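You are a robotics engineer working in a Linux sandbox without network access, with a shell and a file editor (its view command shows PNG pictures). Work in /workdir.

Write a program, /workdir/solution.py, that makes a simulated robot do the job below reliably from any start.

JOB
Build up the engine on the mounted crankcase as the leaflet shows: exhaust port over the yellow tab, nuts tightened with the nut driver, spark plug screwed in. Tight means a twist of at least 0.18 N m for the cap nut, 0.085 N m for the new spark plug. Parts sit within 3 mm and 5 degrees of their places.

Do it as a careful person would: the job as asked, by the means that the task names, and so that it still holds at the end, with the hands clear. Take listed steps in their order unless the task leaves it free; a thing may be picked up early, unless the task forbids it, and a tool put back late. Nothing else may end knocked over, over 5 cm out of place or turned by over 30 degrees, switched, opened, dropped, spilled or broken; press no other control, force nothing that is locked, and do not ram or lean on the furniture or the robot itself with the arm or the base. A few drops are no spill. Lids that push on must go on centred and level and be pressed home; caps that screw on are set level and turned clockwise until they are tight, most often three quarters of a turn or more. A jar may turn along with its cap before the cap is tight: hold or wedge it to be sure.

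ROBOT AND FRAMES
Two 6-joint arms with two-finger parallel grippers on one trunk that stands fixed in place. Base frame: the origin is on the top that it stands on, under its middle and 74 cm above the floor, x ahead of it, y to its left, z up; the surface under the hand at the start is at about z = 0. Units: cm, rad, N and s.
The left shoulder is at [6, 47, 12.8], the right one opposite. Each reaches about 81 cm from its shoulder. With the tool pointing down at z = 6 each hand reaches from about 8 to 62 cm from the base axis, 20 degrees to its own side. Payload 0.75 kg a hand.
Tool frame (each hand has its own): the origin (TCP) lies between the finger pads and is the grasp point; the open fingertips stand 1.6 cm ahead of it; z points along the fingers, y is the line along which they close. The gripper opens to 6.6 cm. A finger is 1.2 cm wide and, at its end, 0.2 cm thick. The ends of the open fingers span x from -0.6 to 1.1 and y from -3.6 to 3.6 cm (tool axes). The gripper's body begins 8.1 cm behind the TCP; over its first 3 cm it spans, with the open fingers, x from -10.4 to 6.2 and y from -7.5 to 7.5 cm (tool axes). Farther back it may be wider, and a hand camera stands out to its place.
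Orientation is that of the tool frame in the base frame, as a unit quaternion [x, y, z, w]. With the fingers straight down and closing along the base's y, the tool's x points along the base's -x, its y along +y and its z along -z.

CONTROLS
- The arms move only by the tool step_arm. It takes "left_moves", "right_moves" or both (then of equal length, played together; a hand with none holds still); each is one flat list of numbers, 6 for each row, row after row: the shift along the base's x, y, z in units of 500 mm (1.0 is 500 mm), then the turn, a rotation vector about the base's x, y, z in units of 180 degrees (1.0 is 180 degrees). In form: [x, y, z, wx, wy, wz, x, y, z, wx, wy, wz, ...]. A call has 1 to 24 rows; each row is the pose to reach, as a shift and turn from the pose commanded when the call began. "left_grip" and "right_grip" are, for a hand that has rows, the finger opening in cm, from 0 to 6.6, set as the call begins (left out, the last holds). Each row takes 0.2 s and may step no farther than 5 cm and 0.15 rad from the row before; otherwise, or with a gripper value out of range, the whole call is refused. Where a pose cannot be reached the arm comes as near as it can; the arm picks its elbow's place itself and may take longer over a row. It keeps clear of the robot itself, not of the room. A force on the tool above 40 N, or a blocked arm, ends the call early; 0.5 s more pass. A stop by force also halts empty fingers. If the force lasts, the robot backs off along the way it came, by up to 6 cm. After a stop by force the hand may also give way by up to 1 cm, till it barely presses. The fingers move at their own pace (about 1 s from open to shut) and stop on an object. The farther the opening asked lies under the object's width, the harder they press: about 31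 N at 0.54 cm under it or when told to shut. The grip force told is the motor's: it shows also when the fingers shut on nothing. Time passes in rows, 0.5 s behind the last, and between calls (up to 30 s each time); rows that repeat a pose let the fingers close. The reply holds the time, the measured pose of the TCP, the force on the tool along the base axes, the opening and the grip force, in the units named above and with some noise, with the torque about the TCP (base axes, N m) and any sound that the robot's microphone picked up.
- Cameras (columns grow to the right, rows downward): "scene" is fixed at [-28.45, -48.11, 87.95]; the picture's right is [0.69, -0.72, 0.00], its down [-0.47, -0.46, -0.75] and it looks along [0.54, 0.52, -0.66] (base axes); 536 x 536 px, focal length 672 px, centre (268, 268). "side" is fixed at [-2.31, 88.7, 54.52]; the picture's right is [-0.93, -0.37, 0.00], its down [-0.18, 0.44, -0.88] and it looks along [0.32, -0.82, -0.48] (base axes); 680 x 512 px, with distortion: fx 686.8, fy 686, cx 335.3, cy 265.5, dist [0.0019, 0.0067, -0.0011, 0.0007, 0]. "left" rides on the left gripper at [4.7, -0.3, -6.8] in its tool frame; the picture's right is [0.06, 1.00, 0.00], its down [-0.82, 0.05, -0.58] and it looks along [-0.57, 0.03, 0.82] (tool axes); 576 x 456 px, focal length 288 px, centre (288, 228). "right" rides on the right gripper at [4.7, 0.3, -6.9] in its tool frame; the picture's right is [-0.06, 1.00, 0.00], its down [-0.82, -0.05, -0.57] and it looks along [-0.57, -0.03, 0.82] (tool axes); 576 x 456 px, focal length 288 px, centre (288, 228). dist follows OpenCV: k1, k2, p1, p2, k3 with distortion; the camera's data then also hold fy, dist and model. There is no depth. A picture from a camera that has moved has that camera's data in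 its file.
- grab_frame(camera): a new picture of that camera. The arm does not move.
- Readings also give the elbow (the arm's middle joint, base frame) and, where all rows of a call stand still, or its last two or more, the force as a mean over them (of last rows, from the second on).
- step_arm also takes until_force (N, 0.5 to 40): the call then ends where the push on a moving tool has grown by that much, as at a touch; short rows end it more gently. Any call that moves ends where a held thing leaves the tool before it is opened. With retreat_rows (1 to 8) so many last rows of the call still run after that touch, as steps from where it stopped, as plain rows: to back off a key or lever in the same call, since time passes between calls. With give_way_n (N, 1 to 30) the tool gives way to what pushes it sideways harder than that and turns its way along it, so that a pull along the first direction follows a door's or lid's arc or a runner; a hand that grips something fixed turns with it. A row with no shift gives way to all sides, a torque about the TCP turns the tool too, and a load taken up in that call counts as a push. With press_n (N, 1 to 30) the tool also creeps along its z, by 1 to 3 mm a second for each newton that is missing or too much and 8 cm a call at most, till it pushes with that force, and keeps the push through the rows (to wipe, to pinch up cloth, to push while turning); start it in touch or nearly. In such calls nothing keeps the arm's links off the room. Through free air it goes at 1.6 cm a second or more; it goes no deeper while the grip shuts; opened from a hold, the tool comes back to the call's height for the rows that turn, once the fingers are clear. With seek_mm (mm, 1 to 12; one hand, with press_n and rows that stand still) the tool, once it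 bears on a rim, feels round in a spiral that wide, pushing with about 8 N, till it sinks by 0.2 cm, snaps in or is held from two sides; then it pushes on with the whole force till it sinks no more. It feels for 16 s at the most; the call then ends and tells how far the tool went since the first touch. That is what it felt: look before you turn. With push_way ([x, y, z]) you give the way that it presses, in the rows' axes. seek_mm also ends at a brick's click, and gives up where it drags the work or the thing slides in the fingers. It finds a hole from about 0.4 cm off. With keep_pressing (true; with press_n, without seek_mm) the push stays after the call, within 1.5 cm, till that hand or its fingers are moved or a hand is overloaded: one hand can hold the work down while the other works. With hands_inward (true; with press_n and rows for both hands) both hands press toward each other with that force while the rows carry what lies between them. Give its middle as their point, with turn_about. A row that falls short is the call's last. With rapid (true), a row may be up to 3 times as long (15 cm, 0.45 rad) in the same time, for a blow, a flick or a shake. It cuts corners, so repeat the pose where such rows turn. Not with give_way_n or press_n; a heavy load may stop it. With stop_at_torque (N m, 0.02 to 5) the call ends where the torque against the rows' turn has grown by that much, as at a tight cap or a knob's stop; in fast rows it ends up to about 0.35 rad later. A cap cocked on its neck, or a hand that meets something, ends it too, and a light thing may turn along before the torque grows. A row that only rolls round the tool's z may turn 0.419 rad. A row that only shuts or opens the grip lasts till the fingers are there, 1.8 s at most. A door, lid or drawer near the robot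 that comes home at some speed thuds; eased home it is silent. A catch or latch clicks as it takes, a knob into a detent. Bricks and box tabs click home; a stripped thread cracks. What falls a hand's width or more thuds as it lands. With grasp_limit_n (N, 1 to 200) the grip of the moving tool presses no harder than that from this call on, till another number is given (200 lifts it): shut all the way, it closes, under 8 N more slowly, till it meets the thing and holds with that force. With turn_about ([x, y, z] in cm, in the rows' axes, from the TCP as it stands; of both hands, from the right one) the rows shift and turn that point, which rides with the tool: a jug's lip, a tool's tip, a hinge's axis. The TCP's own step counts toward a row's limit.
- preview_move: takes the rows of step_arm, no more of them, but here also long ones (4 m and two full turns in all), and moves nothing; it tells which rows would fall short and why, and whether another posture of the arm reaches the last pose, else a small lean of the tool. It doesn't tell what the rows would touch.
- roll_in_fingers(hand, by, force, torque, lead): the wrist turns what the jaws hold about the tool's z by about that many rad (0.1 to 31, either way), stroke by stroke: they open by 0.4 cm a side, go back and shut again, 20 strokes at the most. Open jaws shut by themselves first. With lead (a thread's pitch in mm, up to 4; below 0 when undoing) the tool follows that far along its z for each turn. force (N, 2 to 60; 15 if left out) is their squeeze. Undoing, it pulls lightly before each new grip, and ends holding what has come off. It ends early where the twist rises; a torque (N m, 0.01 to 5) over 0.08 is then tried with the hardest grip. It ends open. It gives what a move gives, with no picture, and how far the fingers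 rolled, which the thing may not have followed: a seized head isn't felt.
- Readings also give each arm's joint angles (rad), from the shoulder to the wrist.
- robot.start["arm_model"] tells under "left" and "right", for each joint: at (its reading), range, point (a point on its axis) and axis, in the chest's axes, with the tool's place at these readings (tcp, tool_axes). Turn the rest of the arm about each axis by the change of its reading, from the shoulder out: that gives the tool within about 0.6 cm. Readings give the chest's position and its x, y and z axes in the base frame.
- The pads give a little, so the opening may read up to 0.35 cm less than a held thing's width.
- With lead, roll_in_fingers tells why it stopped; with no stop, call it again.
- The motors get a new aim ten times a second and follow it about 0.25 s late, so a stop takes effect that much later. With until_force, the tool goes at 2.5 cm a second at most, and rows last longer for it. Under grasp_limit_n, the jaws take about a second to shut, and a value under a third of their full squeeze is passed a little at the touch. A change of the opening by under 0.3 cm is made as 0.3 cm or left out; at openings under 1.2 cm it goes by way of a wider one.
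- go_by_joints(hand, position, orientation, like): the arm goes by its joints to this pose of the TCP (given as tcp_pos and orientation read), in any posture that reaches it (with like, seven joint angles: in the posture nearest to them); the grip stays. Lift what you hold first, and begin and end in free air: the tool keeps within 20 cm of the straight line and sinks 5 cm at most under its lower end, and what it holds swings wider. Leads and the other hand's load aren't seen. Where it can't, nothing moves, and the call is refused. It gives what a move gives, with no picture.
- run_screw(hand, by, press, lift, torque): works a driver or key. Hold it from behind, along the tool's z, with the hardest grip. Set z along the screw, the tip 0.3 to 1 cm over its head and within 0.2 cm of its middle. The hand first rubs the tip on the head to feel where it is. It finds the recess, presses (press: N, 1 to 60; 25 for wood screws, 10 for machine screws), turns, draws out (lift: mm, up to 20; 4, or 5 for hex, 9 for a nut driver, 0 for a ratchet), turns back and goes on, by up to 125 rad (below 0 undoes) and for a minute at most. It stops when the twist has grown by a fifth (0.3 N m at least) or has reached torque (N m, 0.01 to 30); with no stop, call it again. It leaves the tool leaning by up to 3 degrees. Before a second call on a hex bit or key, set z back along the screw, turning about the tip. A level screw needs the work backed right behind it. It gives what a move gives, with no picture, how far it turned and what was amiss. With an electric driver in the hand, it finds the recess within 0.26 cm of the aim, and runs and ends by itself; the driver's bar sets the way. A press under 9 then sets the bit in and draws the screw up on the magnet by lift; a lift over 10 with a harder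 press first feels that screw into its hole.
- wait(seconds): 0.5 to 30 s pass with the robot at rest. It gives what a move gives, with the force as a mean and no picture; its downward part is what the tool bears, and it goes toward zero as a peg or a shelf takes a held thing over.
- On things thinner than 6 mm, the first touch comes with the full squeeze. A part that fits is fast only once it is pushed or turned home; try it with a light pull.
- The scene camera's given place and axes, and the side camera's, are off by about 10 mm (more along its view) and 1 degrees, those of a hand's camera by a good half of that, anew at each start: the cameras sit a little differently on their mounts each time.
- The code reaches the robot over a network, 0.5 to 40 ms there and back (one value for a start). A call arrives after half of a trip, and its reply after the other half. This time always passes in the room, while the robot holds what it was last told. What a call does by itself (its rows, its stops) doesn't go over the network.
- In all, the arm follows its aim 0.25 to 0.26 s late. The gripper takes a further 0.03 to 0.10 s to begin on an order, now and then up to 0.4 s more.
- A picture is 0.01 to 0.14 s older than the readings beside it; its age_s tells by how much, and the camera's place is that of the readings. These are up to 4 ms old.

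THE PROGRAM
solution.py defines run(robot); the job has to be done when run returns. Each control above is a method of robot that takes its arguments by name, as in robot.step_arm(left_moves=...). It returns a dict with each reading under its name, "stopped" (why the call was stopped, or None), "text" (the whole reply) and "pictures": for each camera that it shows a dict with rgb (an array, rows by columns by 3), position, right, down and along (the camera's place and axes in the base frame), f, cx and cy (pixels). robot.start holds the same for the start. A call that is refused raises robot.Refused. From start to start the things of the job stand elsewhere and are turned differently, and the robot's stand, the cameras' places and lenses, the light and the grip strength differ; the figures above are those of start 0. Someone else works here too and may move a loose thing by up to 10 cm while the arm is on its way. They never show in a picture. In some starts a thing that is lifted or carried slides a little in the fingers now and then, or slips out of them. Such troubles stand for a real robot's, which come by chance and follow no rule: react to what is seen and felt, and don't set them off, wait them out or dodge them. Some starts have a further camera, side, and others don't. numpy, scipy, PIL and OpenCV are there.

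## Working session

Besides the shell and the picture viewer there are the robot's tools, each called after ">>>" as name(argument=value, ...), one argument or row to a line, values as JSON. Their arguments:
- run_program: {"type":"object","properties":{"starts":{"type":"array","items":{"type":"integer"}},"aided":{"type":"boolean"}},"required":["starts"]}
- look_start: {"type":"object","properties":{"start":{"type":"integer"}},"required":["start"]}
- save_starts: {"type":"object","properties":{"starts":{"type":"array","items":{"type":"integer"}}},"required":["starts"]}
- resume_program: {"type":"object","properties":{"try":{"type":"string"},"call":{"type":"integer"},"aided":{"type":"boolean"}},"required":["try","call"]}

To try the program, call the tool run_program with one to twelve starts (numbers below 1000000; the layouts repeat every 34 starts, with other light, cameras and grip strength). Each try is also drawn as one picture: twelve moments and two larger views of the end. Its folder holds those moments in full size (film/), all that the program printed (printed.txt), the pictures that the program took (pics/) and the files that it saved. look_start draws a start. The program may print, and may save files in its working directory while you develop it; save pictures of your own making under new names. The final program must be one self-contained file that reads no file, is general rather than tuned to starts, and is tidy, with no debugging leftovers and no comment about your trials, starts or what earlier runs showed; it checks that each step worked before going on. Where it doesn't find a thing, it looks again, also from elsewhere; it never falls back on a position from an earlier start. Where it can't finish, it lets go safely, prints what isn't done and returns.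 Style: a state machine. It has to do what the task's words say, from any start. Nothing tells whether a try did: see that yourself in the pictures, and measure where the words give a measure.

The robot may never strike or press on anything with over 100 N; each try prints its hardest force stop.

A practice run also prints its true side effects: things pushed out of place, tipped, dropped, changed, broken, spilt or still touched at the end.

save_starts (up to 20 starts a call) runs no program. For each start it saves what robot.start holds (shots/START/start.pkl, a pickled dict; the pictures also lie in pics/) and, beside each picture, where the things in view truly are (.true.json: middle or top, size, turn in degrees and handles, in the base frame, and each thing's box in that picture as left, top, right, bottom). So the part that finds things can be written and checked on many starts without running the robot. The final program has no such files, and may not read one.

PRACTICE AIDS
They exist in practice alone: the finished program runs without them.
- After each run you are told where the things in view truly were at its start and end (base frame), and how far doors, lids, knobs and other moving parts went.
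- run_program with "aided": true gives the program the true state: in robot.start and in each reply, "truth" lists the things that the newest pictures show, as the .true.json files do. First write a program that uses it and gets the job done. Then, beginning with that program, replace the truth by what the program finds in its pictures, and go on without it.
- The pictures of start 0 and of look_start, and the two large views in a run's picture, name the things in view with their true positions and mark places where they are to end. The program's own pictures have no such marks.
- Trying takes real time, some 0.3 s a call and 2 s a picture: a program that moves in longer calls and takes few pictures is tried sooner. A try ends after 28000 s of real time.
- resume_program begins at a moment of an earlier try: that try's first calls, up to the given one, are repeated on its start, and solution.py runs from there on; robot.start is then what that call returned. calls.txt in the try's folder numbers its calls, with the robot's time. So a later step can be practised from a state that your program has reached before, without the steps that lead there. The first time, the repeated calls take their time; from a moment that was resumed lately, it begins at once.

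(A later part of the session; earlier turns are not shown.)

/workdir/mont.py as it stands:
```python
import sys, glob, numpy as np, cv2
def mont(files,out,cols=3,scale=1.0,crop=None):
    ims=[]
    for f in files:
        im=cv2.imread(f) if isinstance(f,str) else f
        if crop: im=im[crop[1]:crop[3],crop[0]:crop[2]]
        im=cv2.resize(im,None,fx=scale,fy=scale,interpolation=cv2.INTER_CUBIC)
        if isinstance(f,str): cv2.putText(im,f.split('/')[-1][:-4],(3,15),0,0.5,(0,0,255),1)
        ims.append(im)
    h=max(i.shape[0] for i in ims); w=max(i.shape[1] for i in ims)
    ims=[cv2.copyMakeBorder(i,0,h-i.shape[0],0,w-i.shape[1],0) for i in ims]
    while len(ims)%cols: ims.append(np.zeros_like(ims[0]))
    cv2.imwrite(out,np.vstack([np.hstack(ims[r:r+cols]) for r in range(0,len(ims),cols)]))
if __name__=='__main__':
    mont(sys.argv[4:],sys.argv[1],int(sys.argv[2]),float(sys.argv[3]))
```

>>> run_program(
  starts=[612,782,1054,239,240,241,243,252,256,261,263,267],
)

```text
start 612: the program ran to its end; ended at 1574 s after 782 calls; force stops 1, the hardest at 40 N; side effects: none; picture: runs/030_start612/film.png
truly, at the start (base frame, cm): green base gasket middle [41.8, 45.0, 1.6], turned -106.0 degrees; finned cylinder barrel middle [21.7, 29.5, 2.7], turned -172.0 degrees; copper head gasket middle [39.2, 35.7, 1.6], turned -106.0 degrees; cylinder head middle [37.0, 19.9, 1.3], turned -3.0 degrees; cap nut middle [19.9, 15.5, 0.7], turned -175.0 degrees; cap nut middle [43.9, 2.9, 0.7], turned 83.0 degrees; cap nut middle [46.0, -18.4, 0.7], turned -121.0 degrees; cap nut middle [35.0, -23.4, 2.3], turned 154.0 degrees; new spark plug middle [19.3, 3.8, 1.0], turned -14.0 degrees; gasket rest middle [40.5, 40.3, 0.8], turned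 -106.0 degrees; teal nut driver middle [48.4, -32.5, 8.5], turned -63.0 degrees; nut driver stand middle [48.4, -32.5, 2.0], turned -63.0 degrees; peg board middle [33.9, -19.7, 1.0], turned -86.0 degrees
truly, at the end (base frame, cm): green base gasket middle [32.1, 7.0, 9.9], turned 89.0 degrees; finned cylinder barrel middle [31.4, 7.0, 12.6], turned -90.0 degrees; copper head gasket middle [32.1, 7.0, 15.4], turned -90.0 degrees; cylinder head middle [32.1, 7.0, 16.8], turned -1.0 degrees; cap nut middle [34.2, 9.2, 17.4], turned -113.0 degrees; cap nut middle [29.8, 4.8, 17.4], turned -102.0 degrees; cap nut middle [29.8, 9.2, 17.4], turned 13.0 degrees; cap nut middle [34.2, 4.8, 17.4], turned 48.0 degrees; new spark plug middle [32.1, 7.0, 19.8], turned 0.0 degrees; teal nut driver middle [48.1, -32.5, 8.5], turned -123.0 degrees; gasket rest middle [40.5, 40.3, 0.8], turned -106.0 degrees; nut driver stand middle [48.0, -32.6, 2.0], turned -62.0 degrees; peg board middle [33.9, -19.7, 1.0], turned -86.0 degrees
Done: fit the base gasket.
Done: fit the barrel.
Done: fit the head gasket.
Done: fit the head.
Done: start cap nut 1.
Done: start cap nut 2.
Done: start cap nut 3.
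Done: start cap nut 4.
Done: tighten cap nut 1.
Done: tighten cap nut 2.
Done: tighten cap nut 3.
Done: tighten cap nut 4.
Trouble: the nut driver does not go into its place.
Trouble: the driver's stand is not where it was.
Done: put the driver back.
Done: screw in the spark plug.
The engine is built.

start 782: the program ran to its end; ended at 1498 s after 719 calls; force stops 0; side effects: none; picture: runs/030_start782/film.png
truly, at the start (base frame, cm): green base gasket middle [41.8, 45.0, 1.6], turned -106.0 degrees; finned cylinder barrel middle [21.7, 29.5, 2.7], turned -172.0 degrees; copper head gasket middle [39.2, 35.7, 1.6], turned -106.0 degrees; cylinder head middle [37.0, 19.9, 1.3], turned -3.0 degrees; cap nut middle [19.9, 15.5, 0.7], turned -175.0 degrees; cap nut middle [43.9, 2.9, 0.7], turned 83.0 degrees; cap nut middle [46.0, -18.4, 0.7], turned -121.0 degrees; cap nut middle [35.0, -23.4, 2.3], turned 154.0 degrees; new spark plug middle [19.3, 3.8, 1.0], turned -14.0 degrees; teal nut driver middle [48.4, -32.5, 8.5], turned -63.0 degrees; gasket rest middle [40.5, 40.3, 0.8], turned -106.0 degrees; nut driver stand middle [48.4, -32.5, 2.0], turned -63.0 degrees; peg board middle [33.9, -19.7, 1.0], turned -86.0 degrees
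truly, at the end (base frame, cm): green base gasket middle [32.1, 7.0, 9.9], turned 90.0 degrees; finned cylinder barrel middle [31.5, 7.0, 12.6], turned -90.0 degrees; copper head gasket middle [32.0, 6.9, 15.4], turned -90.0 degrees; cylinder head middle [32.0, 6.9, 16.8], turned 0.0 degrees; cap nut middle [34.2, 4.8, 17.4], turned -144.0 degrees; cap nut middle [34.2, 9.2, 17.4], turned 98.0 degrees; cap nut middle [29.8, 4.8, 17.4], turned -53.0 degrees; cap nut middle [29.8, 9.2, 17.4], turned 50.0 degrees; new spark plug middle [32.0, 7.0, 19.8], turned 0.0 degrees; teal nut driver middle [48.4, -32.6, 8.5], turned -123.0 degrees; gasket rest middle [40.5, 40.3, 0.8], turned -106.0 degrees; nut driver stand middle [48.4, -32.6, 2.0], turned -63.0 degrees; peg board middle [33.9, -19.7, 1.0], turned -86.0 degrees
Done: fit the base gasket.
Done: fit the barrel.
Done: fit the head gasket.
Done: fit the head.
Done: start cap nut 1.
Done: start cap nut 2.
Done: start cap nut 3.
Done: start cap nut 4.
Done: tighten cap nut 1.
Done: tighten cap nut 2.
Done: tighten cap nut 3.
Done: tighten cap nut 4.
Done: put the driver back.
Done: screw in the spark plug.
The engine is built.

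start 1054: the program ran to its end; ended at 1755 s after 933 calls; force stops 0; side effects: none; picture: runs/030_start1054/film.png
truly, at the start (base frame, cm): green base gasket middle [41.8, 45.0, 1.6], turned -106.0 degrees; finned cylinder barrel middle [21.7, 29.5, 2.7], turned -172.0 degrees; copper head gasket middle [39.2, 35.7, 1.6], turned -106.0 degrees; cylinder head middle [37.0, 19.9, 1.3], turned -3.0 degrees; cap nut middle [19.9, 15.5, 0.7], turned -175.0 degrees; cap nut middle [43.9, 2.9, 0.7], turned 83.0 degrees; cap nut middle [46.0, -18.4, 0.7], turned -121.0 degrees; cap nut middle [35.0, -23.4, 2.3], turned 154.0 degrees; new spark plug middle [19.3, 3.8, 1.0], turned -14.0 degrees; gasket rest middle [40.5, 40.3, 0.8], turned -106.0 degrees; teal nut driver middle [48.4, -32.5, 8.5], turned -63.0 degrees; nut driver stand middle [48.4, -32.5, 2.0], turned -63.0 degrees; peg board middle [33.9, -19.7, 1.0], turned -86.0 degrees
truly, at the end (base frame, cm): green base gasket middle [32.1, 7.0, 9.9], turned 90.0 degrees; finned cylinder barrel middle [31.5, 7.0, 12.6], turned -89.0 degrees; copper head gasket middle [32.0, 7.0, 15.4], turned 1.0 degrees; cylinder head middle [32.0, 7.0, 16.8], turned 0.0 degrees; cap nut middle [29.8, 9.2, 17.4], turned -102.0 degrees; cap nut middle [29.8, 4.8, 17.4], turned 65.0 degrees; cap nut middle [34.2, 9.2, 17.4], turned -77.0 degrees; cap nut middle [34.2, 4.8, 17.4], turned -40.0 degrees; new spark plug middle [32.0, 7.0, 19.8], turned -29.0 degrees; teal nut driver middle [48.3, -32.6, 8.5], turned 118.0 degrees; gasket rest middle [40.5, 40.3, 0.8], turned -106.0 degrees; nut driver stand middle [48.3, -32.6, 2.0], turned -63.0 degrees; peg board middle [33.9, -19.7, 1.0],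 turned -86.0 degrees
Done: fit the base gasket.
Done: fit the barrel.
Done: fit the head gasket.
Done: fit the head.
Done: start cap nut 1.
Done: start cap nut 2.
Done: start cap nut 3.
Trouble: the cap nut 4 does not go into its place.
Trouble: the cap nut 4 does not go into its place.
Trouble: the cap nut 4 does not go into its place.
Done: start cap nut 4.
Done: tighten cap nut 1.
Done: tighten cap nut 2.
Done: tighten cap nut 3.
Done: tighten cap nut 4.
Done: put the driver back.
Done: screw in the spark plug.
The engine is built.

start 239: the program ran to its end; ended at 1781 s after 820 calls; force stops 0; side effects: none; picture: runs/030_start239/film.png
truly, at the start (base frame, cm): green base gasket middle [49.6, 36.3, 1.6], turned -76.0 degrees; finned cylinder barrel middle [18.2, 3.0, 2.7], turned 144.0 degrees; copper head gasket middle [52.0, 27.0, 1.6], turned -76.0 degrees; cylinder head middle [35.0, 47.0, 1.3], turned 32.0 degrees; cap nut middle [35.8, -25.4, 0.7], turned -119.0 degrees; cap nut middle [30.7, -38.2, 0.7], turned 52.0 degrees; cap nut middle [27.1, 9.8, 0.7], turned -55.0 degrees; cap nut middle [45.9, -12.8, 0.7], turned -136.0 degrees; new spark plug middle [36.9, -9.6, 1.0], turned 118.0 degrees; peg board middle [28.5, -28.5, 1.0], turned -64.0 degrees; engine leaflet middle [61.4, -2.1, 13.3], turned -98.0 degrees; teal nut driver middle [27.0, -45.5, 8.5], turned -107.0 degrees; gasket rest middle [50.8, 31.6, 0.8], turned -76.0 degrees
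truly, at the end (base frame, cm): green base gasket middle [32.1, 2.0, 9.9], turned 0.0 degrees; finned cylinder barrel middle [31.4, 2.0, 12.6], turned -91.0 degrees; copper head gasket middle [32.1, 2.0, 15.4], turned 0.0 degrees; cylinder head middle [32.0, 2.0, 16.8], turned -1.0 degrees; cap nut middle [29.8, 4.2, 17.4], turned -54.0 degrees; cap nut middle [34.1, 4.2, 17.4], turned -146.0 degrees; cap nut middle [34.2, -0.1, 17.4], turned 47.0 degrees; cap nut middle [29.8, -0.1, 17.4], turned -99.0 degrees; new spark plug middle [32.0, 2.0, 19.8], turned -12.0 degrees; teal nut driver middle [26.8, -45.6, 8.5], turned -47.0 degrees; nut driver stand middle [26.8, -45.6, 2.0], turned -107.0 degrees; peg board middle [28.5, -28.3, 1.0], turned -64.0 degrees; gasket rest middle [50.8, 31.6, 0.8], turned -76.0 degrees
Done: fit the base gasket.
Done: fit the barrel.
Done: fit the head gasket.
Done: fit the head.
Done: start cap nut 1.
Done: start cap nut 2.
Done: start cap nut 3.
Done: start cap nut 4.
Done: tighten cap nut 1.
Done: tighten cap nut 2.
Done: tighten cap nut 3.
Done: tighten cap nut 4.
Done: put the driver back.
Done: screw in the spark plug.
The engine is built.

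start 240: the program ran to its end; ended at 1557 s after 768 calls; force stops 0; side effects: none; picture: runs/030_start240/film.png
truly, at the start (base frame, cm): green base gasket middle [31.3, 33.4, 1.6], turned -93.0 degrees; finned cylinder barrel middle [40.8, -2.0, 2.7], turned -91.0 degrees; copper head gasket middle [30.8, 23.8, 1.6], turned -93.0 degrees; cylinder head middle [37.0, 9.1, 1.3], turned -16.0 degrees; cap nut middle [18.5, -12.2, 0.7], turned -160.0 degrees; cap nut middle [22.2, -5.9, 1.5], turned 116.0 degrees; cap nut middle [36.4, -35.1, 0.7], turned -17.0 degrees; cap nut middle [39.8, -31.6, 0.7], turned -21.0 degrees; new spark plug middle [8.9, -17.5, 1.0], turned 152.0 degrees; peg board middle [30.5, -29.9, 1.0], turned -92.0 degrees; gasket rest middle [31.1, 28.6, 0.8], turned -93.0 degrees; teal nut driver middle [38.6, -46.5, 8.5], turned -67.0 degrees; engine leaflet middle [60.0, -3.4, 13.3], turned -91.0 degrees; nut driver stand middle [38.6, -46.5, 2.0], turned -67.0 degrees
truly, at the end (base frame, cm): green base gasket middle [27.0, -3.0, 9.9], turned 0.0 degrees; finned cylinder barrel middle [26.5, -2.9, 12.6], turned -90.0 degrees; copper head gasket middle [27.1, -3.1, 15.4], turned 0.0 degrees; cylinder head middle [27.0, -3.0, 16.8], turned 0.0 degrees; cap nut middle [29.2, -0.8, 17.4], turned -156.0 degrees; cap nut middle [29.2, -5.1, 17.4], turned -101.0 degrees; cap nut middle [24.9, -5.1, 17.4], turned 39.0 degrees; cap nut middle [24.9, -0.8, 17.4], turned 18.0 degrees; new spark plug middle [27.0, -3.0, 19.8], turned 53.0 degrees; teal nut driver middle [38.6, -46.6, 8.5], turned -67.0 degrees; nut driver stand middle [38.6, -46.7, 2.0], turned -67.0 degrees; peg board middle [30.5, -29.9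, 1.0], turned -92.0 degrees; gasket rest middle [31.1, 28.6, 0.8], turned -93.0 degrees
Done: fit the base gasket.
Done: fit the barrel.
Done: fit the head gasket.
Done: fit the head.
Done: start cap nut 1.
Done: start cap nut 2.
Done: start cap nut 3.
Done: start cap nut 4.
Done: tighten cap nut 1.
Done: tighten cap nut 2.
Done: tighten cap nut 3.
Done: tighten cap nut 4.
Done: put the driver back.
Done: screw in the spark plug.
The engine is built.

start 241: the program ran to its end; ended at 1868 s after 896 calls; force stops 1, the hardest at 40 N; side effects: none; picture: runs/030_start241/film.png
truly, at the start (base frame, cm): green base gasket middle [39.0, 33.4, 1.6], turned -121.0 degrees; finned cylinder barrel middle [35.7, 8.4, 2.7], turned 10.0 degrees; copper head gasket middle [34.1, 25.2, 1.6], turned -121.0 degrees; cylinder head middle [15.5, 16.4, 1.3], turned 13.0 degrees; cap nut middle [32.1, -27.3, 2.3], turned -102.0 degrees; cap nut middle [26.8, -26.4, 0.7], turned 136.0 degrees; cap nut middle [40.8, -8.9, 0.7], turned 7.0 degrees; cap nut middle [23.7, -5.8, 0.7], turned 46.0 degrees; new spark plug middle [15.8, -5.5, 1.0], turned -148.0 degrees; peg board middle [36.3, -22.5, 1.0], turned -102.0 degrees; gasket rest middle [36.6, 29.3, 0.8], turned -121.0 degrees; teal nut driver middle [28.9, -46.3, 8.5], turned -91.0 degrees; engine leaflet middle [62.0, -8.0, 13.3], turned -93.0 degrees; nut driver stand middle [28.9, -46.3, 2.0], turned -91.0 degrees
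truly, at the end (base frame, cm): green base gasket middle [32.0, -2.9, 9.9], turned 90.0 degrees; finned cylinder barrel middle [31.5, -3.0, 12.6], turned -90.0 degrees; copper head gasket middle [32.0, -3.0, 15.4], turned 0.0 degrees; cylinder head middle [32.0, -3.0, 16.8], turned -92.0 degrees; cap nut middle [29.9, -0.8, 17.4], turned 136.0 degrees; cap nut middle [34.2, -0.8, 17.4], turned -116.0 degrees; cap nut middle [29.9, -5.1, 17.4], turned -87.0 degrees; cap nut middle [34.2, -5.1, 17.4], turned -163.0 degrees; new spark plug middle [32.0, -3.0, 19.8], turned 49.0 degrees; teal nut driver middle [28.9, -46.4, 8.5], turned 88.0 degrees; nut driver stand middle [28.9, -46.5, 2.0], turned -91.0 degrees; gasket rest middle [36.6, 29.3, 0.8], turned -121.0 degrees; peg board middle [36.3, -22.5, 1.0], turned -102.0 degrees
Done: fit the base gasket.
Done: fit the barrel.
Done: fit the head gasket.
Done: fit the head.
Done: start cap nut 1.
Done: start cap nut 2.
Done: start cap nut 3.
Trouble: the right hand met something on its way down.
Done: start cap nut 4.
Done: tighten cap nut 1.
Done: tighten cap nut 2.
Done: tighten cap nut 3.
Done: tighten cap nut 4.
Done: put the driver back.
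Done: screw in the spark plug.
The engine is built.

start 243: the program ran to its end; ended at 1722 s after 817 calls; force stops 0; side effects: none; picture: runs/030_start243/film.png
truly, at the start (base frame, cm): green base gasket middle [21.0, 25.1, 1.6], turned -57.0 degrees; finned cylinder barrel middle [-0.3, 10.6, 2.7], turned -76.0 degrees; copper head gasket middle [26.3, 17.1, 1.6], turned -57.0 degrees; cylinder head middle [12.1, 4.1, 1.3], turned -61.0 degrees; cap nut middle [33.0, 2.2, 0.7], turned 130.0 degrees; cap nut middle [29.0, -4.6, 0.7], turned -19.0 degrees; cap nut middle [12.8, -20.4, 0.7], turned -69.0 degrees; cap nut middle [33.5, 8.0, 0.7], turned 50.0 degrees; new spark plug middle [40.0, -20.5, 1.0], turned -154.0 degrees; gasket rest middle [23.6, 21.1, 0.8], turned -57.0 degrees; peg board middle [21.7, -18.1, 1.0], turned -123.0 degrees; engine leaflet middle [49.7, 11.7, 13.3], turned -98.0 degrees; teal nut driver middle [34.9, -41.8, 8.5], turned -116.0 degrees; nut driver stand middle [34.9, -41.8, 2.0], turned -116.0 degrees
truly, at the end (base frame, cm): green base gasket middle [21.9, 2.0, 9.9], turned -180.0 degrees; finned cylinder barrel middle [21.4, 2.0, 12.6], turned -90.0 degrees; copper head gasket middle [22.0, 1.9, 15.4], turned 0.0 degrees; cylinder head middle [22.0, 2.0, 16.8], turned -91.0 degrees; cap nut middle [19.8, -0.2, 17.4], turned 126.0 degrees; cap nut middle [24.2, 4.2, 17.4], turned -144.0 degrees; cap nut middle [19.8, 4.2, 17.4], turned 106.0 degrees; cap nut middle [24.2, -0.2, 17.4], turned -157.0 degrees; new spark plug middle [22.0, 2.0, 19.8], turned 98.0 degrees; teal nut driver middle [34.8, -41.8, 8.5], turned -26.0 degrees; nut driver stand middle [34.7, -41.9, 2.0],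 turned -116.0 degrees; gasket rest middle [23.6, 20.9, 0.8], turned -56.0 degrees
Done: fit the base gasket.
Done: fit the barrel.
Trouble: the left arm was stopped on its way.
Trouble: the left hand was stopped on its way up.
Trouble: the left hand was stopped on its way up.
Trouble: the left arm was stopped on its way.
Done: fit the head gasket.
Done: fit the head.
Done: start cap nut 1.
Done: start cap nut 2.
Done: start cap nut 3.
Done: start cap nut 4.
Done: tighten cap nut 1.
Done: tighten cap nut 2.
Done: tighten cap nut 3.
Done: tighten cap nut 4.
Done: put the driver back.
Done: screw in the spark plug.
The engine is built.

start 252: the program ran to its end; ended at 2064 s after 931 calls; force stops 0; side effects: none; picture: runs/030_start252/film.png
truly, at the start (base frame, cm): green base gasket middle [44.3, 40.1, 1.6], turned -108.0 degrees; finned cylinder barrel middle [46.4, 5.7, 2.7], turned -9.0 degrees; copper head gasket middle [41.3, 30.9, 1.6], turned -108.0 degrees; cylinder head middle [20.4, 20.3, 1.3], turned 67.0 degrees; cap nut middle [44.3, -31.4, 0.7], turned -108.0 degrees; cap nut middle [24.1, -23.4, 0.7], turned -179.0 degrees; cap nut middle [24.7, -8.2, 0.7], turned -146.0 degrees; cap nut middle [27.1, -7.8, 0.7], turned -89.0 degrees; new spark plug middle [23.1, -12.3, 1.0], turned -7.0 degrees; peg board middle [36.0, -25.0, 1.0], turned -90.0 degrees; gasket rest middle [42.8, 35.5, 0.8], turned -108.0 degrees; teal nut driver middle [47.3, -39.4, 8.5], turned -82.0 degrees; engine leaflet middle [66.2, 5.2, 13.3], turned -92.0 degrees
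truly, at the end (base frame, cm): green base gasket middle [32.1, 2.0, 9.9], turned -1.0 degrees; finned cylinder barrel middle [31.5, 2.0, 12.6], turned -91.0 degrees; copper head gasket middle [32.0, 2.0, 15.4], turned -90.0 degrees; cylinder head middle [32.0, 2.0, 16.8], turned -1.0 degrees; cap nut middle [29.8, -0.1, 17.4], turned 37.0 degrees; cap nut middle [34.1, 4.2, 17.4], turned 95.0 degrees; cap nut middle [29.8, 4.2, 17.4], turned 69.0 degrees; cap nut middle [34.2, -0.1, 17.4], turned 38.0 degrees; new spark plug middle [32.0, 2.0, 19.8], turned 57.0 degrees; teal nut driver middle [47.2, -39.5, 8.5], turned -82.0 degrees; nut driver stand middle [47.2, -39.5, 2.0], turned -82.0 degrees; gasket rest middle [42.8, 35.5, 0.8], turned -108.0 degrees; peg board middle [36.0, -25.0, 1.0], turned -90.0 degrees
Done: fit the base gasket.
Done: fit the barrel.
Done: fit the head gasket.
Done: fit the head.
Done: start cap nut 1.
Done: start cap nut 2.
Done: start cap nut 3.
Done: start cap nut 4.
Trouble: the nut driver can't be put in its place as it is held.
Done: tighten cap nut 1.
Done: tighten cap nut 2.
Done: tighten cap nut 3.
Done: tighten cap nut 4.
Done: put the driver back.
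Trouble: the right arm was stopped on its way.
Done: screw in the spark plug.
The engine is built.

start 256: the program ran to its end; ended at 1607 s after 729 calls; force stops 0; side effects: none; picture: runs/030_start256/film.png
truly, at the start (base frame, cm): green base gasket middle [49.2, 24.1, 1.6], turned -124.0 degrees; finned cylinder barrel middle [10.7, -1.1, 2.7], turned 0.0 degrees; copper head gasket middle [43.8, 16.2, 1.6], turned -124.0 degrees; cylinder head middle [31.9, 28.3, 1.3], turned 6.0 degrees; cap nut middle [43.4, -39.1, 0.7], turned 125.0 degrees; cap nut middle [48.7, 5.5, 0.7], turned -1.0 degrees; cap nut middle [30.5, -26.3, 0.7], turned -65.0 degrees; cap nut middle [46.8, -18.6, 0.7], turned -98.0 degrees; new spark plug middle [19.8, -11.5, 1.0], turned 87.0 degrees; teal nut driver middle [40.1, -46.0, 8.5], turned -91.0 degrees; peg board middle [36.5, -27.4, 1.0], turned -91.0 degrees; nut driver stand middle [40.1, -46.0, 2.0], turned -91.0 degrees; gasket rest middle [46.5, 20.2, 0.8], turned -124.0 degrees
truly, at the end (base frame, cm): green base gasket middle [32.1, -3.0, 9.9], turned -90.0 degrees; finned cylinder barrel middle [31.5, -3.0, 12.6], turned -91.0 degrees; copper head gasket middle [32.0, -3.0, 15.4], turned -1.0 degrees; cylinder head middle [32.1, -3.0, 16.8], turned -89.0 degrees; cap nut middle [34.2, -5.2, 17.4], turned -38.0 degrees; cap nut middle [34.2, -0.8, 17.4], turned 10.0 degrees; cap nut middle [29.8, -0.8, 17.4], turned 63.0 degrees; cap nut middle [29.8, -5.2, 17.4], turned -8.0 degrees; new spark plug middle [32.1, -3.0, 19.8], turned 122.0 degrees; teal nut driver middle [40.1, -46.0, 8.5], turned -31.0 degrees; nut driver stand middle [40.0, -46.1, 2.0], turned -91.0 degrees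; peg board middle [36.5, -27.4, 1.0], turned -91.0 degrees
Done: fit the base gasket.
Done: fit the barrel.
Done: fit the head gasket.
Done: fit the head.
Done: start cap nut 1.
Done: start cap nut 2.
Done: start cap nut 3.
Done: start cap nut 4.
Done: tighten cap nut 1.
Done: tighten cap nut 2.
Done: tighten cap nut 3.
Done: tighten cap nut 4.
Done: put the driver back.
Done: screw in the spark plug.
The engine is built.

start 261: the program ran to its end; ended at 1971 s after 944 calls; force stops 0; side effects: none; picture: runs/030_start261/film.png
truly, at the start (base frame, cm): green base gasket middle [40.8, 23.0, 1.6], turned -107.0 degrees; finned cylinder barrel middle [24.3, 20.3, 2.7], turned 92.0 degrees; copper head gasket middle [38.0, 13.8, 1.6], turned -107.0 degrees; cylinder head middle [16.0, 33.3, 1.3], turned 33.0 degrees; cap nut middle [24.1, -4.0, 0.7], turned -93.0 degrees; cap nut middle [25.8, -24.9, 2.3], turned 18.0 degrees; cap nut middle [30.7, -9.1, 0.7], turned 68.0 degrees; cap nut middle [37.6, -6.0, 0.7], turned 66.0 degrees; new spark plug middle [44.2, -34.4, 1.0], turned 23.0 degrees; peg board middle [25.6, -23.3, 1.0], turned -126.0 degrees; teal nut driver middle [29.7, -40.7, 8.5], turned -112.0 degrees; gasket rest middle [39.4, 18.4, 0.8], turned -107.0 degrees; nut driver stand middle [29.7, -40.7, 2.0], turned -112.0 degrees; engine leaflet middle [61.5, -9.9, 13.3], turned -96.0 degrees
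truly, at the end (base frame, cm): green base gasket middle [32.0, 1.9, 9.9], turned -89.0 degrees; finned cylinder barrel middle [31.4, 2.0, 12.6], turned -90.0 degrees; copper head gasket middle [32.0, 2.0, 15.4], turned -90.0 degrees; cylinder head middle [32.1, 2.1, 16.8], turned -90.0 degrees; cap nut middle [29.8, -0.2, 17.4], turned 115.0 degrees; cap nut middle [29.8, 4.2, 17.4], turned 137.0 degrees; cap nut middle [34.2, -0.2, 17.4], turned -41.0 degrees; cap nut middle [34.2, 4.2, 17.4], turned -25.0 degrees; new spark plug middle [32.1, 2.1, 19.8], turned -135.0 degrees; teal nut driver middle [29.9, -40.8, 8.5], turned -82.0 degrees; nut driver stand middle [29.8, -40.9, 2.0], turned -111.0 degrees; peg board middle [25.6, -23.3, 1.0], turned -126.0 degrees
Done: fit the base gasket.
Done: fit the barrel.
Done: fit the head gasket.
Done: fit the head.
Done: start cap nut 1.
Done: start cap nut 2.
Done: start cap nut 3.
Done: start cap nut 4.
Done: tighten cap nut 1.
Done: tighten cap nut 2.
Done: tighten cap nut 3.
Done: tighten cap nut 4.
Trouble: the nut driver does not go into its place.
Trouble: the driver's stand is not where it was.
Done: put the driver back.
Done: screw in the spark plug.
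The engine is built.

start 263: the program ran to its end; ended at 1619 s after 796 calls; force stops 0; side effects: none; picture: runs/030_start263/film.png
truly, at the start (base frame, cm): green base gasket middle [41.4, 36.6, 1.6], turned -71.0 degrees; finned cylinder barrel middle [48.4, 1.3, 2.7], turned -145.0 degrees; copper head gasket middle [44.6, 27.5, 1.6], turned -71.0 degrees; cylinder head middle [17.6, 32.1, 1.3], turned -20.0 degrees; cap nut middle [36.7, -2.0, 0.7], turned -110.0 degrees; cap nut middle [21.1, 2.9, 0.7], turned 168.0 degrees; cap nut middle [25.9, -26.2, 0.7], turned 143.0 degrees; cap nut middle [44.3, -19.2, 0.7], turned 41.0 degrees; new spark plug middle [47.7, -10.7, 1.0], turned 6.0 degrees; peg board middle [32.9, -15.1, 1.0], turned -91.0 degrees; gasket rest middle [43.0, 32.0, 0.8], turned -71.0 degrees; teal nut driver middle [49.9, -32.2, 8.5], turned -98.0 degrees; engine leaflet middle [66.5, 17.7, 13.3], turned -88.0 degrees; nut driver stand middle [49.9, -32.2, 2.0], turned -98.0 degrees
truly, at the end (base frame, cm): green base gasket middle [32.0, 7.1, 9.9], turned 0.0 degrees; finned cylinder barrel middle [31.5, 7.0, 12.6], turned -90.0 degrees; copper head gasket middle [32.0, 6.9, 15.4], turned -180.0 degrees; cylinder head middle [32.0, 6.9, 16.8], turned 180.0 degrees; cap nut middle [34.2, 4.8, 17.4], turned 153.0 degrees; cap nut middle [29.8, 9.2, 17.4], turned -58.0 degrees; cap nut middle [34.2, 9.2, 17.4], turned -111.0 degrees; cap nut middle [29.8, 4.8, 17.4], turned -168.0 degrees; new spark plug middle [32.0, 6.9, 19.8], turned 105.0 degrees; teal nut driver middle [49.7, -32.2, 8.5], turned 52.0 degrees; gasket rest middle [43.0, 32.0, 0.8], turned -71.0 degrees; nut driver stand middle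 [49.7, -32.2, 2.0], turned -97.0 degrees
Done: fit the base gasket.
Done: fit the barrel.
Done: fit the head gasket.
Done: fit the head.
Done: start cap nut 1.
Trouble: the cap nut 2 can't be put in its place as it is held.
Done: start cap nut 2.
Done: start cap nut 3.
Done: start cap nut 4.
Done: tighten cap nut 1.
Done: tighten cap nut 2.
Done: tighten cap nut 3.
Done: tighten cap nut 4.
Done: put the driver back.
Done: screw in the spark plug.
The engine is built.

start 267: the program ran to its end; ended at 1658 s after 791 calls; force stops 0; side effects: none; picture: runs/030_start267/film.png
truly, at the start (base frame, cm): green base gasket middle [30.6, 36.2, 1.6], turned -59.0 degrees; finned cylinder barrel middle [41.7, 16.6, 2.7], turned -77.0 degrees; copper head gasket middle [35.7, 28.0, 1.6], turned -59.0 degrees; cylinder head middle [16.4, 27.4, 1.3], turned -72.0 degrees; cap nut middle [34.7, -9.1, 0.7], turned 12.0 degrees; cap nut middle [40.7, -11.2, 0.7], turned 158.0 degrees; cap nut middle [44.3, -7.3, 0.7], turned -79.0 degrees; cap nut middle [45.0, 7.1, 0.7], turned -20.0 degrees; new spark plug middle [17.3, -13.5, 1.0], turned -69.0 degrees; teal nut driver middle [23.7, -45.5, 8.6], turned -48.0 degrees; nut driver stand middle [23.0, -44.9, 2.0], turned -71.0 degrees; gasket rest middle [33.1, 32.1, 0.8], turned -59.0 degrees; peg board middle [31.0, -25.0, 1.0], turned -90.0 degrees; engine leaflet middle [61.6, 6.4, 13.3], turned -92.0 degrees
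truly, at the end (base frame, cm): green base gasket middle [26.9, 1.9, 9.9], turned 180.0 degrees; finned cylinder barrel middle [26.4, 2.0, 12.6], turned -90.0 degrees; copper head gasket middle [27.0, 2.0, 15.4], turned 90.0 degrees; cylinder head middle [27.0, 1.9, 16.8], turned 180.0 degrees; cap nut middle [29.2, -0.2, 17.4], turned -100.0 degrees; cap nut middle [29.2, 4.1, 17.4], turned 66.0 degrees; cap nut middle [24.9, -0.2, 17.4], turned -64.0 degrees; cap nut middle [24.8, 4.1, 17.4], turned -165.0 degrees; new spark plug middle [27.0, 1.9, 19.8], turned 24.0 degrees; teal nut driver middle [23.0, -45.0, 8.5], turned 169.0 degrees; nut driver stand middle [23.0, -45.1, 2.0], turned -70.0 degrees; gasket rest middle [33.1, 32.1, 0.8], turned -59.0 degrees; peg board middle [31.0, -25.0, 1.0], turned -90.0 degrees
Done: fit the base gasket.
Done: fit the barrel.
Done: fit the head gasket.
Done: fit the head.
Done: start cap nut 1.
Trouble: the cap nut 2 can't be put in its place as it is held.
Trouble: the cap nut 2 can't be put in its place as it is held.
Done: start cap nut 2.
Done: start cap nut 3.
Done: start cap nut 4.
Done: tighten cap nut 1.
Done: tighten cap nut 2.
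Done: tighten cap nut 3.
Done: tighten cap nut 4.
Done: put the driver back.
Done: screw in the spark plug.
The engine is built.
```

```bash
cd /workdir && cat dev/lg.sh && grep -n "==\|TROUBLE\|entered\|pulled\|in hand\|plan\|ends\|stud\|truth" runs/030_start1054/log.txt | awk -F: '1' | sed -n '/start cap nut 4/,/tighten cap nut 1/p' | cut -c1-190 | head -150
```

```text
#!/bin/bash
# lg.sh RUN START FROM TO
awk -v a=$3 -v b=$4 '{n=substr($1,2)+0; if(n>=a&&n<=b) print}' /workdir/runs/$1_start$2/log.txt | grep -v "${5:- miss \| back \[}" | cut -c1-${W:-180}
403:[334 555s] == find start cap nut 4
407:[340 566s] ends [(134, 0.0, np.float64(1.0)), (128, -0.17, np.float64(-1.0))]
409:[340 566s] == decide start cap nut 4
411:[340 566s] == take start cap nut 4
412:[340 566s] plan right 2.483 1.3 0.405 tilts 29.873 30.286 True
421:[351 590s] in hand [ 0.04  0.   -0.01] [0.03 0.45 0.04] 0.766 56.652 1.24
422:[351 590s] == put start cap nut 4
425:[355 598s] in hand [ 0.28  0.01 -0.17] [0.05 2.1  0.08] 0.678 52.883 1.24
427:[355 598s] stud [-0.02 -0.06 -0.  ] 0.82 50.002
432:[362 606s] entered [0.06 0.05 0.37] [ -5.5 -14.4  -3.7]
433:[363 607s] pulled 0.4 0.397 [ -5.7 -14.9  -6.3] 1.24
436:[366 611s] in hand [ 0.15  0.   -0.24] [ 0.01 16.32  0.02] 0.514 41.647 1.24
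438:[366 611s] stud [-0.02 -0.06 -0.  ] 0.77 46.984
446:[375 621s] entered [0.08 0.06 0.39] [ -2.2 -14.1  -0.9]
447:[376 622s] pulled 0.4 0.448 [ -2.6 -10.8  -4.7] 1.24
450:[379 626s] in hand [ 0.04 -0.   -0.02] [-0.01 -0.18  0.01] 0.62 50.877 1.24
452:[379 626s] stud [-0.01 -0.07 -0.  ] 0.714 43.582
459:[387 635s] entered [0.08 0.04 0.38] [ -2.7 -14.1  -1.2]
460:[388 636s] pulled 0.4 0.447 [-2.9 -9.9 -4.3] 1.24
463:[391 640s] in hand [ 0.03 -0.   -0.01] [0.   0.2  0.04] 0.691 57.332 1.24
465:[391 640s] stud [-0.   -0.05 -0.  ] 0.643 39.202
469:[396 646s] entered [0.06 0.06 0.35] [ -3.2 -13.8  -0.8]
470:[397 647s] pulled 0.4 0.468 [ -2.7 -10.3  -3.7] 1.24
471:[398 649s] TROUBLE the cap nut 4 does not go into its place
472:[398 649s] == recover start cap nut 4
476:[401 650s] in hand [ 0.03  0.   -0.01] [ 0.   -0.12  0.02] 0.622 51.65 1.24
477:[401 650s] == put start cap nut 4
480:[403 652s] in hand [-0.   -0.    0.01] [-0.    0.15  0.02] 0.638 52.971 1.24
482:[403 652s] stud [-0.   -0.04 -0.  ] 0.642 39.18
486:[408 659s] entered [0.03 0.02 0.37] [ -2.8 -12.7  -1.8]
487:[409 660s] pulled 0.4 0.479 [-2.  -9.5 -5.2] 1.24
490:[412 663s] in hand [ 0.03  0.   -0.01] [ 0.01 -0.03  0.05] 0.632 52.467 1.24
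492:[412 663s] stud [ 0.01 -0.04 -0.  ] 0.673 41.073
499:[420 673s] entered [0.09 0.1  0.37] [ -3.1 -12.4  -2.3]
500:[421 674s] pulled 0.4 0.238 [-2.1 -7.8 -4.2] 1.24
501:[422 675s] pulled 0.8 0.94 [ 0.8  2.8 -5.5] 1.24
504:[426 682s] in hand [ 0.13  0.01 -0.07] [0.01 0.44 0.  ] 0.646 52.948 1.24
506:[426 682s] stud [ 0.02 -0.02 -0.  ] 0.601 37.234
516:[437 694s] entered [ 0.04 -0.05  0.34] [ 7.6 10.1  1.6]
517:[438 695s] pulled 0.4 0.643 [-1.4 -1.2 -6.7] 1.24
520:[442 701s] in hand [-0.   -0.01  0.01] [-0.04  0.12 -0.06] 0.79 64.026 1.24
522:[442 701s] stud [ 0.01 -0.02 -0.  ] 0.453 27.643
534:[455 716s] entered [0.05 0.05 0.24] [ -3.5 -12.5  -2.2]
535:[456 716s] pulled 0.4 0.303 [-1.9 -4.8 -5.2] 1.24
536:[457 719s] TROUBLE the cap nut 4 does not go into its place
537:[457 719s] == recover start cap nut 4
541:[460 720s] in hand [-0.16 -0.01  0.09] [-0.01  0.77 -0.03] 0.589 48.861 1.24
542:[460 720s] == set_down start cap nut 4
543:[460 720s] == put start cap nut 4
546:[464 726s] in hand [ 0.15 -0.   -0.08] [-0.   -0.49  0.  ] 0.643 52.696 1.24
553:[473 735s] in hand [-0.09  0.01  0.05] [-0.    0.1  -0.01] 0.659 55.352 1.24
560:[480 742s] in hand [-0.01  0.    0.01] [-0.02 -0.11 -0.04] 0.695 58.348 1.24
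567:[487 749s] in hand [0.   0.   0.01] [-0.03  0.15 -0.04] 0.683 57.355 1.24
572:[492 754s] TROUBLE the cap nut 4 does not go into its place
573:[492 754s] == recover start cap nut 4
577:[495 756s] in hand [-0.   -0.    0.01] [-0.02  0.22 -0.04] 0.699 58.685 1.24
578:[495 756s] == put start cap nut 4
581:[497 758s] in hand [-0.    0.    0.01] [-0.02  0.09 -0.03] 0.655 55.028 1.24
588:[504 765s] in hand [ 0.02  0.   -0.  ] [-0.01 -0.12 -0.01] 0.653 54.202 1.24
595:[510 773s] == find start cap nut 4
599:[516 787s] ends [(182, 0.0, np.float64(1.0)), (105, -0.08, np.float64(-1.0))]
601:[516 787s] == decide start cap nut 4
603:[516 787s] == take start cap nut 4
604:[516 787s] plan left 1.838 1.3 0.0 tilts 14.159 15.059 True
611:[527 809s] in hand [ 0.    0.01 -0.  ] [ 0.01 -0.83  0.07] 0.758 61.412 1.24
612:[527 809s] == put start cap nut 4
615:[530 813s] in hand [-0.01  0.    0.  ] [-0.02 -0.09 -0.  ] 0.819 66.316 1.24
617:[530 813s] stud [ 0.02 -0.01  0.  ] 0.874 55.063
621:[535 820s] entered [-0.05 -0.07  0.09] [-9.2  9.7 -3.4]
622:[536 821s] pulled 0.4 0.01 [-8.5  9.4 -8.1] 1.26
623:[537 822s] pulled 0.8 0.018 [-11.2  11.5 -14.2] 1.24
628:[541 826s] == decide start cap nut 4
630:[541 826s] == advance start cap nut 4
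632:[541 826s] == find tighten cap nut 1
```

```bash
cd /workdir && grep -n "TROUBLE" runs/030_start*/log.txt | cut -c1-150; W=170 dev/lg.sh 030 241 335 375 | head -60
```

```text
runs/030_start1054/log.txt:471:[398 649s] TROUBLE the cap nut 4 does not go into its place
runs/030_start1054/log.txt:536:[457 719s] TROUBLE the cap nut 4 does not go into its place
runs/030_start1054/log.txt:572:[492 754s] TROUBLE the cap nut 4 does not go into its place
runs/030_start241/log.txt:475:[409 690s] TROUBLE the right hand met something on its way down
runs/030_start243/log.txt:198:[173 335s] TROUBLE the left arm was stopped on its way
runs/030_start243/log.txt:228:[205 390s] TROUBLE the left hand was stopped on its way up
runs/030_start243/log.txt:247:[225 426s] TROUBLE the left hand was stopped on its way up
runs/030_start243/log.txt:270:[245 459s] TROUBLE the left arm was stopped on its way
runs/030_start252/log.txt:530:[462 867s] TROUBLE the nut driver can't be put in its place as it is held
runs/030_start252/log.txt:914:[871 1934s] TROUBLE the right arm was stopped on its way
runs/030_start261/log.txt:836:[821 1766s] TROUBLE the nut driver does not go into its place
runs/030_start261/log.txt:850:[828 1770s] TROUBLE the driver's stand is not where it was
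runs/030_start263/log.txt:357:[291 502s] TROUBLE the cap nut 2 can't be put in its place as it is held
runs/030_start267/log.txt:314:[259 430s] TROUBLE the cap nut 2 can't be put in its place as it is held
runs/030_start267/log.txt:348:[282 461s] TROUBLE the cap nut 2 can't be put in its place as it is held
runs/030_start612/log.txt:748:[674 1370s] TROUBLE the nut driver does not go into its place
runs/030_start612/log.txt:763:[681 1376s] TROUBLE the driver's stand is not where it was
[338 575s] probe [0.06 0.06 0.14] asked -0.1 [ 8.8 13.3  3.6]
[340 578s] entered [ 0.13 -0.04 -0.  ] [-2.7 -7.2  1. ]
[341 579s] pulled 0.4 0.014 [ -7.7 -15.9  -9.6] 1.23
[342 580s] pulled 0.8 0.035 [  5.7  10.4 -10.3] 1.23
[342 580s]    anchor [34.5  -1.13 19.35]
[343 581s] released [ 0.11 -0.05  0.01]
[346 584s]    look
[346 584s] confirm cap nut 2 0.762 141.687 tint 0.0 [0.05 0.02 0.12] [ 0.45 -0.15 -0.15]
[346 584s] == decide start cap nut 2
[346 584s] off seat [0.05 0.02 0.12] [ 0.46  0.12 -0.53]
[346 584s] == advance start cap nut 2
[346 584s] SNAP 6 call 346 real 1133
[346 584s] == find start cap nut 3
[349 590s]    look
[351 593s]    look
[351 593s] located cap nut 3 0.615 0.733
[351 593s] ends [(92, -0.24, np.float64(-1.0)), (146, 0.0, np.float64(1.0))]
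[351 593s] confirm cap nut 3 0.726 214.295 tint 0.0 [ 0.  0. -0.] [ 0.05 -0.06 -0.55]
[351 593s] == decide start cap nut 3
[351 593s] off seat [  1.84 -26.52 -15.72] [0.04 0.12 1.74]
[351 593s] == take start cap nut 3
[351 593s] plan right 1.02 1.3 0.0 tilts 0.15 0.266 True
[355 610s]    look
[355 610s] confirm cap nut 3 0.611 116.103 tint 0.0 [-0.   -0.02  0.  ] [-0.21  0.07  3.12]
[360 616s] gripped 1.23 1.3 [ 0.12 -0.04  0.27] [-2.4 -3.4  2.4]
[362 617s]    look
[362 617s] in hand [0.02 0.   0.  ] [ 0.01 -0.74 -0.01] 0.766 68.917 1.23
[362 617s] == put start cap nut 3
[362 617s] carry 1.196
[365 627s]    look
[365 627s] in hand [0.01 0.   0.  ] [0.01 0.   0.08] 0.835 75.114 1.23
[365 627s] head [ 0.05  0.01 -0.01] -1.504 0.709 121.167
[365 627s] stud [ 0.05  0.05 -0.  ] 0.666 31.971
```

```bash
cd /workdir && W=170 dev/lg.sh 030 241 396 432 "xxxx"| head -70; echo; W=170 dev/lg.sh 030 612 650 700 | head -90
```

```text
[396 670s]    miss [0.05 0.1  0.26] [-0.01  0.04 -0.03]
[397 672s] gripped 1.23 1.3 [0.05 0.1  0.27] [-0.4 -0.7  5.7]
[399 673s]    look
[399 673s] in hand [ 0.01 -0.    0.01] [-0.01  0.15  0.02] 0.633 39.909 1.23
[399 673s] == put start cap nut 4
[399 673s] carry 1.045
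[403 684s]    look
[403 684s] in hand [ 0.05 -0.01  0.02] [ 0.05  7.55 -0.04] 0.631 56.175 1.23
[403 684s] head [0.01 0.04 0.01] -1.815 0.698 139.575
[403 684s] stud [0. 0. 0.] 0.0 0.0
[404 685s]    miss [-0.15  0.12  0.05] [0.13 0.01 0.28]
[405 686s]    miss [ 0.09 -0.01  0.04] [0.17 0.04 0.  ]
[406 687s]    miss [-0.03  0.06 -0.03] [-0.23 -0.01 -0.02]
[407 688s]    miss [-0.08  0.08 -0.02] [-0.04  0.13  0.12]
[408 689s]    miss [-0.03  0.02 -0.04] [-0.21  0.27 -0.07]
[409 690s]   > step_arm {} | stopped in row 2 (right hand): the force on the tool passed its limit at 40 N (the readings are from after the stop); the commanded pose is n
[409 690s] TROUBLE the right hand met something on its way down
[409 690s] == recover start cap nut 4
[409 690s]    anchor [29.65 50.03 31.96]
[410 691s]    anchor [35.1  -5.95 19.48]
[413 693s]    look
[413 693s] in hand [-0.06 -0.   -0.04] [ 11.32   0.42 -27.76] 0.707 67.897 1.23
[413 693s] == put start cap nut 4
[413 693s] carry 1.032
[415 694s]    look
[415 694s] in hand [-0.02 -0.03 -0.01] [-0.02 -0.45 -0.02] 0.705 69.126 1.23
[415 694s] head [0.05 0.02 0.  ] -1.92 0.78 146.553
[415 694s] stud [0. 0. 0.] 0.0 0.0
[416 696s]    miss [-0.12  0.22  0.13] [0.06 0.06 0.09]
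[417 697s]    miss [-0.14  0.04  0.07] [-0.25 -0.03  0.62]
[418 698s]    miss [ 0.12  0.03 -0.03] [-0.05  0.1  -0.1 ]
[419 698s]    miss [-0.12  0.05 -0.11] [-0.36  0.57 -0.26]
[420 699s]    miss [-0.01  0.03 -0.06] [-0.27  0.49 -0.22]
[421 700s]    miss [-0.11 -0.01  0.07] [-0.07  0.09  0.2 ]
[422 701s]    miss [-0.09 -0.01  0.16] [-0.12  0.05  0.19]
[423 702s]    miss [-0.11  0.01  0.41] [0.16 0.02 0.09]
[424 703s]    miss [-0.11  0.    0.41] [ 0.04 -0.04  0.08]
[425 704s]    miss [-0.11  0.01  0.41] [ 0.18 -0.14  0.18]
[426 705s] probe [0.1  0.01 0.28] asked -0.1 [14.1 13.8  6.7]
[428 708s] entered [ 0.01 -0.01  0.26] [ 8.9 10.2  5.3]
[429 710s] pulled 0.4 0.11 [ -1.    2.8 -18. ] 1.23
[429 710s]    anchor [34.51 -6.4  19.36]
[430 710s] released [ 0.02 -0.07  0.36]

[652 1342s] probe [ 0.04 -0.08  2.45] asked 2.2 [ 5.8 -0.2 11. ]
[655 1348s] probe [-0.09  0.35  2.34] asked 1.7 [ 3.9 -1.2 16.2]
[656 1350s] carry 1.15
[658 1351s]    look
[658 1351s] in hand [ 0.45 -0.01 -0.42] [0.18 4.77 0.17] 0.828 163.848 2.53
[658 1351s] confirm driver stand 1.0 19.0 tint 0.0 [-0.22  0.12  0.  ] [ 0.   -0.01 -0.13]
[670 1362s] probe [ 0.05 -0.04  2.47] asked 2.2 [ 0.8 -0.5  6.3]
[673 1369s] probe [0.   0.25 2.39] asked 1.7 [ 4.3 -1.8 12.8]
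[674 1370s] TROUBLE the nut driver does not go into its place
[674 1370s] == recover put the driver back
[674 1370s]    anchor [30.1  50.12 32.05]
[675 1371s]    anchor [ 47.96 -32.81  14.46]
[677 1372s]    look
[677 1372s] in hand [ 0.3  -0.   -0.34] [-0.04  3.55 -0.04] 0.78 148.253 2.53
[677 1372s] == put put the driver back
[677 1372s] carry 1.558
[679 1374s]    look
[679 1374s] in hand [-0.01 -0.    0.01] [ 0.   -0.07 -0.02] 0.813 154.381 2.53
[679 1374s] confirm driver stand 1.0 13.0 tint 0.0 [ 0.01 -0.08  0.  ] [0.03 0.   0.14]
[681 1376s]    look
[681 1376s] in hand [-0. -0. -0.] [ 0.03 -0.04  0.03] 0.747 141.908 2.53
[681 1376s] located peg board 1.085 0.954
[681 1376s] located driver stand 0.332 0.13
[681 1376s] TROUBLE the driver's stand is not where it was
[681 1376s] == recover put the driver back
[681 1376s]    anchor [29.86 50.01 32.2 ]
[682 1378s]    anchor [ 48.17 -32.99  23.23]
[684 1379s]    look
[684 1379s] in hand [ 0.  0. -0.] [-0.04  0.01 -0.05] 0.73 138.667 2.53
[684 1379s] == set_down put the driver back
[684 1379s] == put put the driver back
[684 1379s] carry 1.564
[686 1384s]    look
[686 1384s] in hand [ 0.01 -0.01 -0.01] [ 0.05  0.18 -0.02] 0.718 135.619 2.53
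[690 1388s] probe [-0.08  0.07  0.02] asked -0.15 [ 1.1 -0.3 12.2]
[690 1388s] released [-0.08  0.07  0.02]
[692 1394s] == find put the driver back
[695 1398s]    look
[697 1402s]    look
[697 1402s] leaning 0.866 [ 14.92 -12.     6.91] 0.049
[697 1402s] confirm nut driver 0.865 703.631 tint 1.0 [ 0. -0. -0.] [-0.01 -0.    0.04]
[697 1402s] == decide put the driver back
[697 1402s] off seat [-33.02  20.53  -1.51] [0.19 0.16 2.09]
[697 1402s] == take put the driver back
[697 1402s] plan right 0.0 2.58 0.0 tilts 0.044 0.22 True
```

```bash
cd /workdir/dev && cat a1.py rv.py; W=200 ./lg.sh 030 241 386 403 | head -40; python3 a1.py 030_start241 399 403 413 415
```

```text
from rv import *
run=sys.argv[1]; ns=[int(a) for a in sys.argv[2:]]
ims=[pic(run,n)[1]['rgb'][...,::-1].copy() for n in ns]
for im,n in zip(ims,ns): cv2.putText(im,str(n),(5,25),0,.8,(0,0,255),2)
while len(ims)%3: ims.append(0*ims[0])
cv2.imwrite('/workdir/view/a.png',np.vstack([np.hstack(ims[k:k+3]) for k in range(0,len(ims),3)]))
"""views and jobs of finished runs, under the current code"""
import sys,pickle,types,time,json,glob,re,os
sys.path[:0]=['/workdir','/workdir/dev']
import numpy as np, cv2, build
from mont import mont
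np.set_printoptions(suppress=True,linewidth=220,precision=2)
E=types.ModuleType('eng'); sys.modules['eng']=E; open('/workdir/dev/eng.py','w').write(build.source()); exec(compile(build.source(),'/workdir/dev/eng.py','exec'),E.__dict__); E.trace=lambda *a:None
globals().update({k:v for k,v in E.__dict__.items() if not k.startswith('__')})
class U(pickle.Unpickler):
    def find_class(s,m,n):
        if m=='eng' and n in('Grip','Step','Grasp','Plan'): return type('G',(tuple,),{'__new__':lambda c,*a:tuple.__new__(c,a)})
        if m=='eng' and not hasattr(E,n): return type('B',(),{})
        return super().find_class(m,n)
def snap(run,k):
    job,n,state=U(open(f'/workdir/runs/{run}/snap_{k}.pkl','rb')).load()
    old=job.scene; fresh=E.Scene()
    for a,b in zip(old.things,fresh.things): b.pose=a.pose
    job.scene=job.hands.scene=fresh; job.n=n
    for a in job.hands.arms: a.gain=getattr(a,'gain',np.ones(3))
    return job
def grabs(run): return [int(l.split()[0]) for l in open(f'/workdir/runs/{run}/calls.txt') if 'grab_frame' in l]
def pic(run,n):
    f=sorted((f for f in glob.glob(f'/workdir/runs/{run}/pics/*.png') if '/000_' not in f),key=lambda f:int(f.split('/')[-1].split('_')[0]))[grabs(run).index(n)]; side=f.split('_')[-1][:-4]
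    p=json.load(open(f[:-4]+'.json')); p['rgb']=cv2.imread(f)[...,::-1]; return side,p
def view(job,run,n,width=6.6):
    side,p=pic(run,n); arm=job.hands.arms[side=='right']; arm.width=width
    return E.View(arm,p)
def log(run):
    for l in open(f'/workdir/runs/{run}/log.txt'):
        m=re.match(r'\[(\d+) (\d+)s\] (.*)',l)
        if m: yield int(m[1]),m[3]
def nums(s): return [float(x) for x in re.findall(r'-?\d+\.?\d*(?:e-?\d+)?',s)]
def draw(view,shape,pose,size=300,half=None,reach=2,dots=True):
    pts,n,off,con=match_outline(view,shape,pose,reach)
    uv=view.project(pts); c=(uv.min(0)+uv.max(0))/2 if len(uv) else view.project(pose.p)
    half=half or ((uv.max(0)-uv.min(0)).max()*.6 if len(uv) else 50); scale=size/2/half
    M=np.array([[scale,0,scale*(half-c[0])],[0,scale,scale*(half-c[1])]])
    im=cv2.warpAffine(view.rgb[...,::-1],M,(size,size),flags=cv2.INTER_CUBIC)
    for p,o,k in zip(uv@M[:,:2].T+M[:,2],off,con):
        if dots: cv2.circle(im,tuple(int(x) for x in np.round(p*8)),8,(0,255,0) if abs(o)<1.2 and k>10 else (0,0,255),-1,cv2.LINE_AA,3)
    return im
def moves(run):
    f=open(f'/workdir/runs/{run}/moves.pkl','rb'); out=[]
    while True:
        try: out.append(pickle.load(f))
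        except EOFError: return out
[388 654s]    look
[390 655s]    look
[390 655s] located cap nut 4 0.673 0.776
[390 655s] ends [(156, -0.21, np.float64(-1.0)), (181, 0.0, np.float64(1.0))]
[390 655s] confirm cap nut 4 0.738 245.076 tint 0.0 [-0.   -0.    0.02] [ 0.07  0.09 -0.36]
[390 655s] == decide start cap nut 4
[390 655s] off seat [-10.45  -0.5  -17.28] [0.13 0.38 1.27]
[390 655s] == take start cap nut 4
[390 655s] plan right 1.663 1.3 0.405 tilts 29.858 29.767 True
[392 665s]    look
[392 665s] confirm cap nut 4 0.754 97.266 tint 0.0 [-0.01 -0.02 -0.01] [ 0.13  0.18 -1.14]
[397 672s] gripped 1.23 1.3 [0.05 0.1  0.27] [-0.4 -0.7  5.7]
[399 673s]    look
[399 673s] in hand [ 0.01 -0.    0.01] [-0.01  0.15  0.02] 0.633 39.909 1.23
[399 673s] == put start cap nut 4
[399 673s] carry 1.045
[403 684s]    look
[403 684s] in hand [ 0.05 -0.01  0.02] [ 0.05  7.55 -0.04] 0.631 56.175 1.23
[403 684s] head [0.01 0.04 0.01] -1.815 0.698 139.575
[403 684s] stud [0. 0. 0.] 0.0 0.0
```

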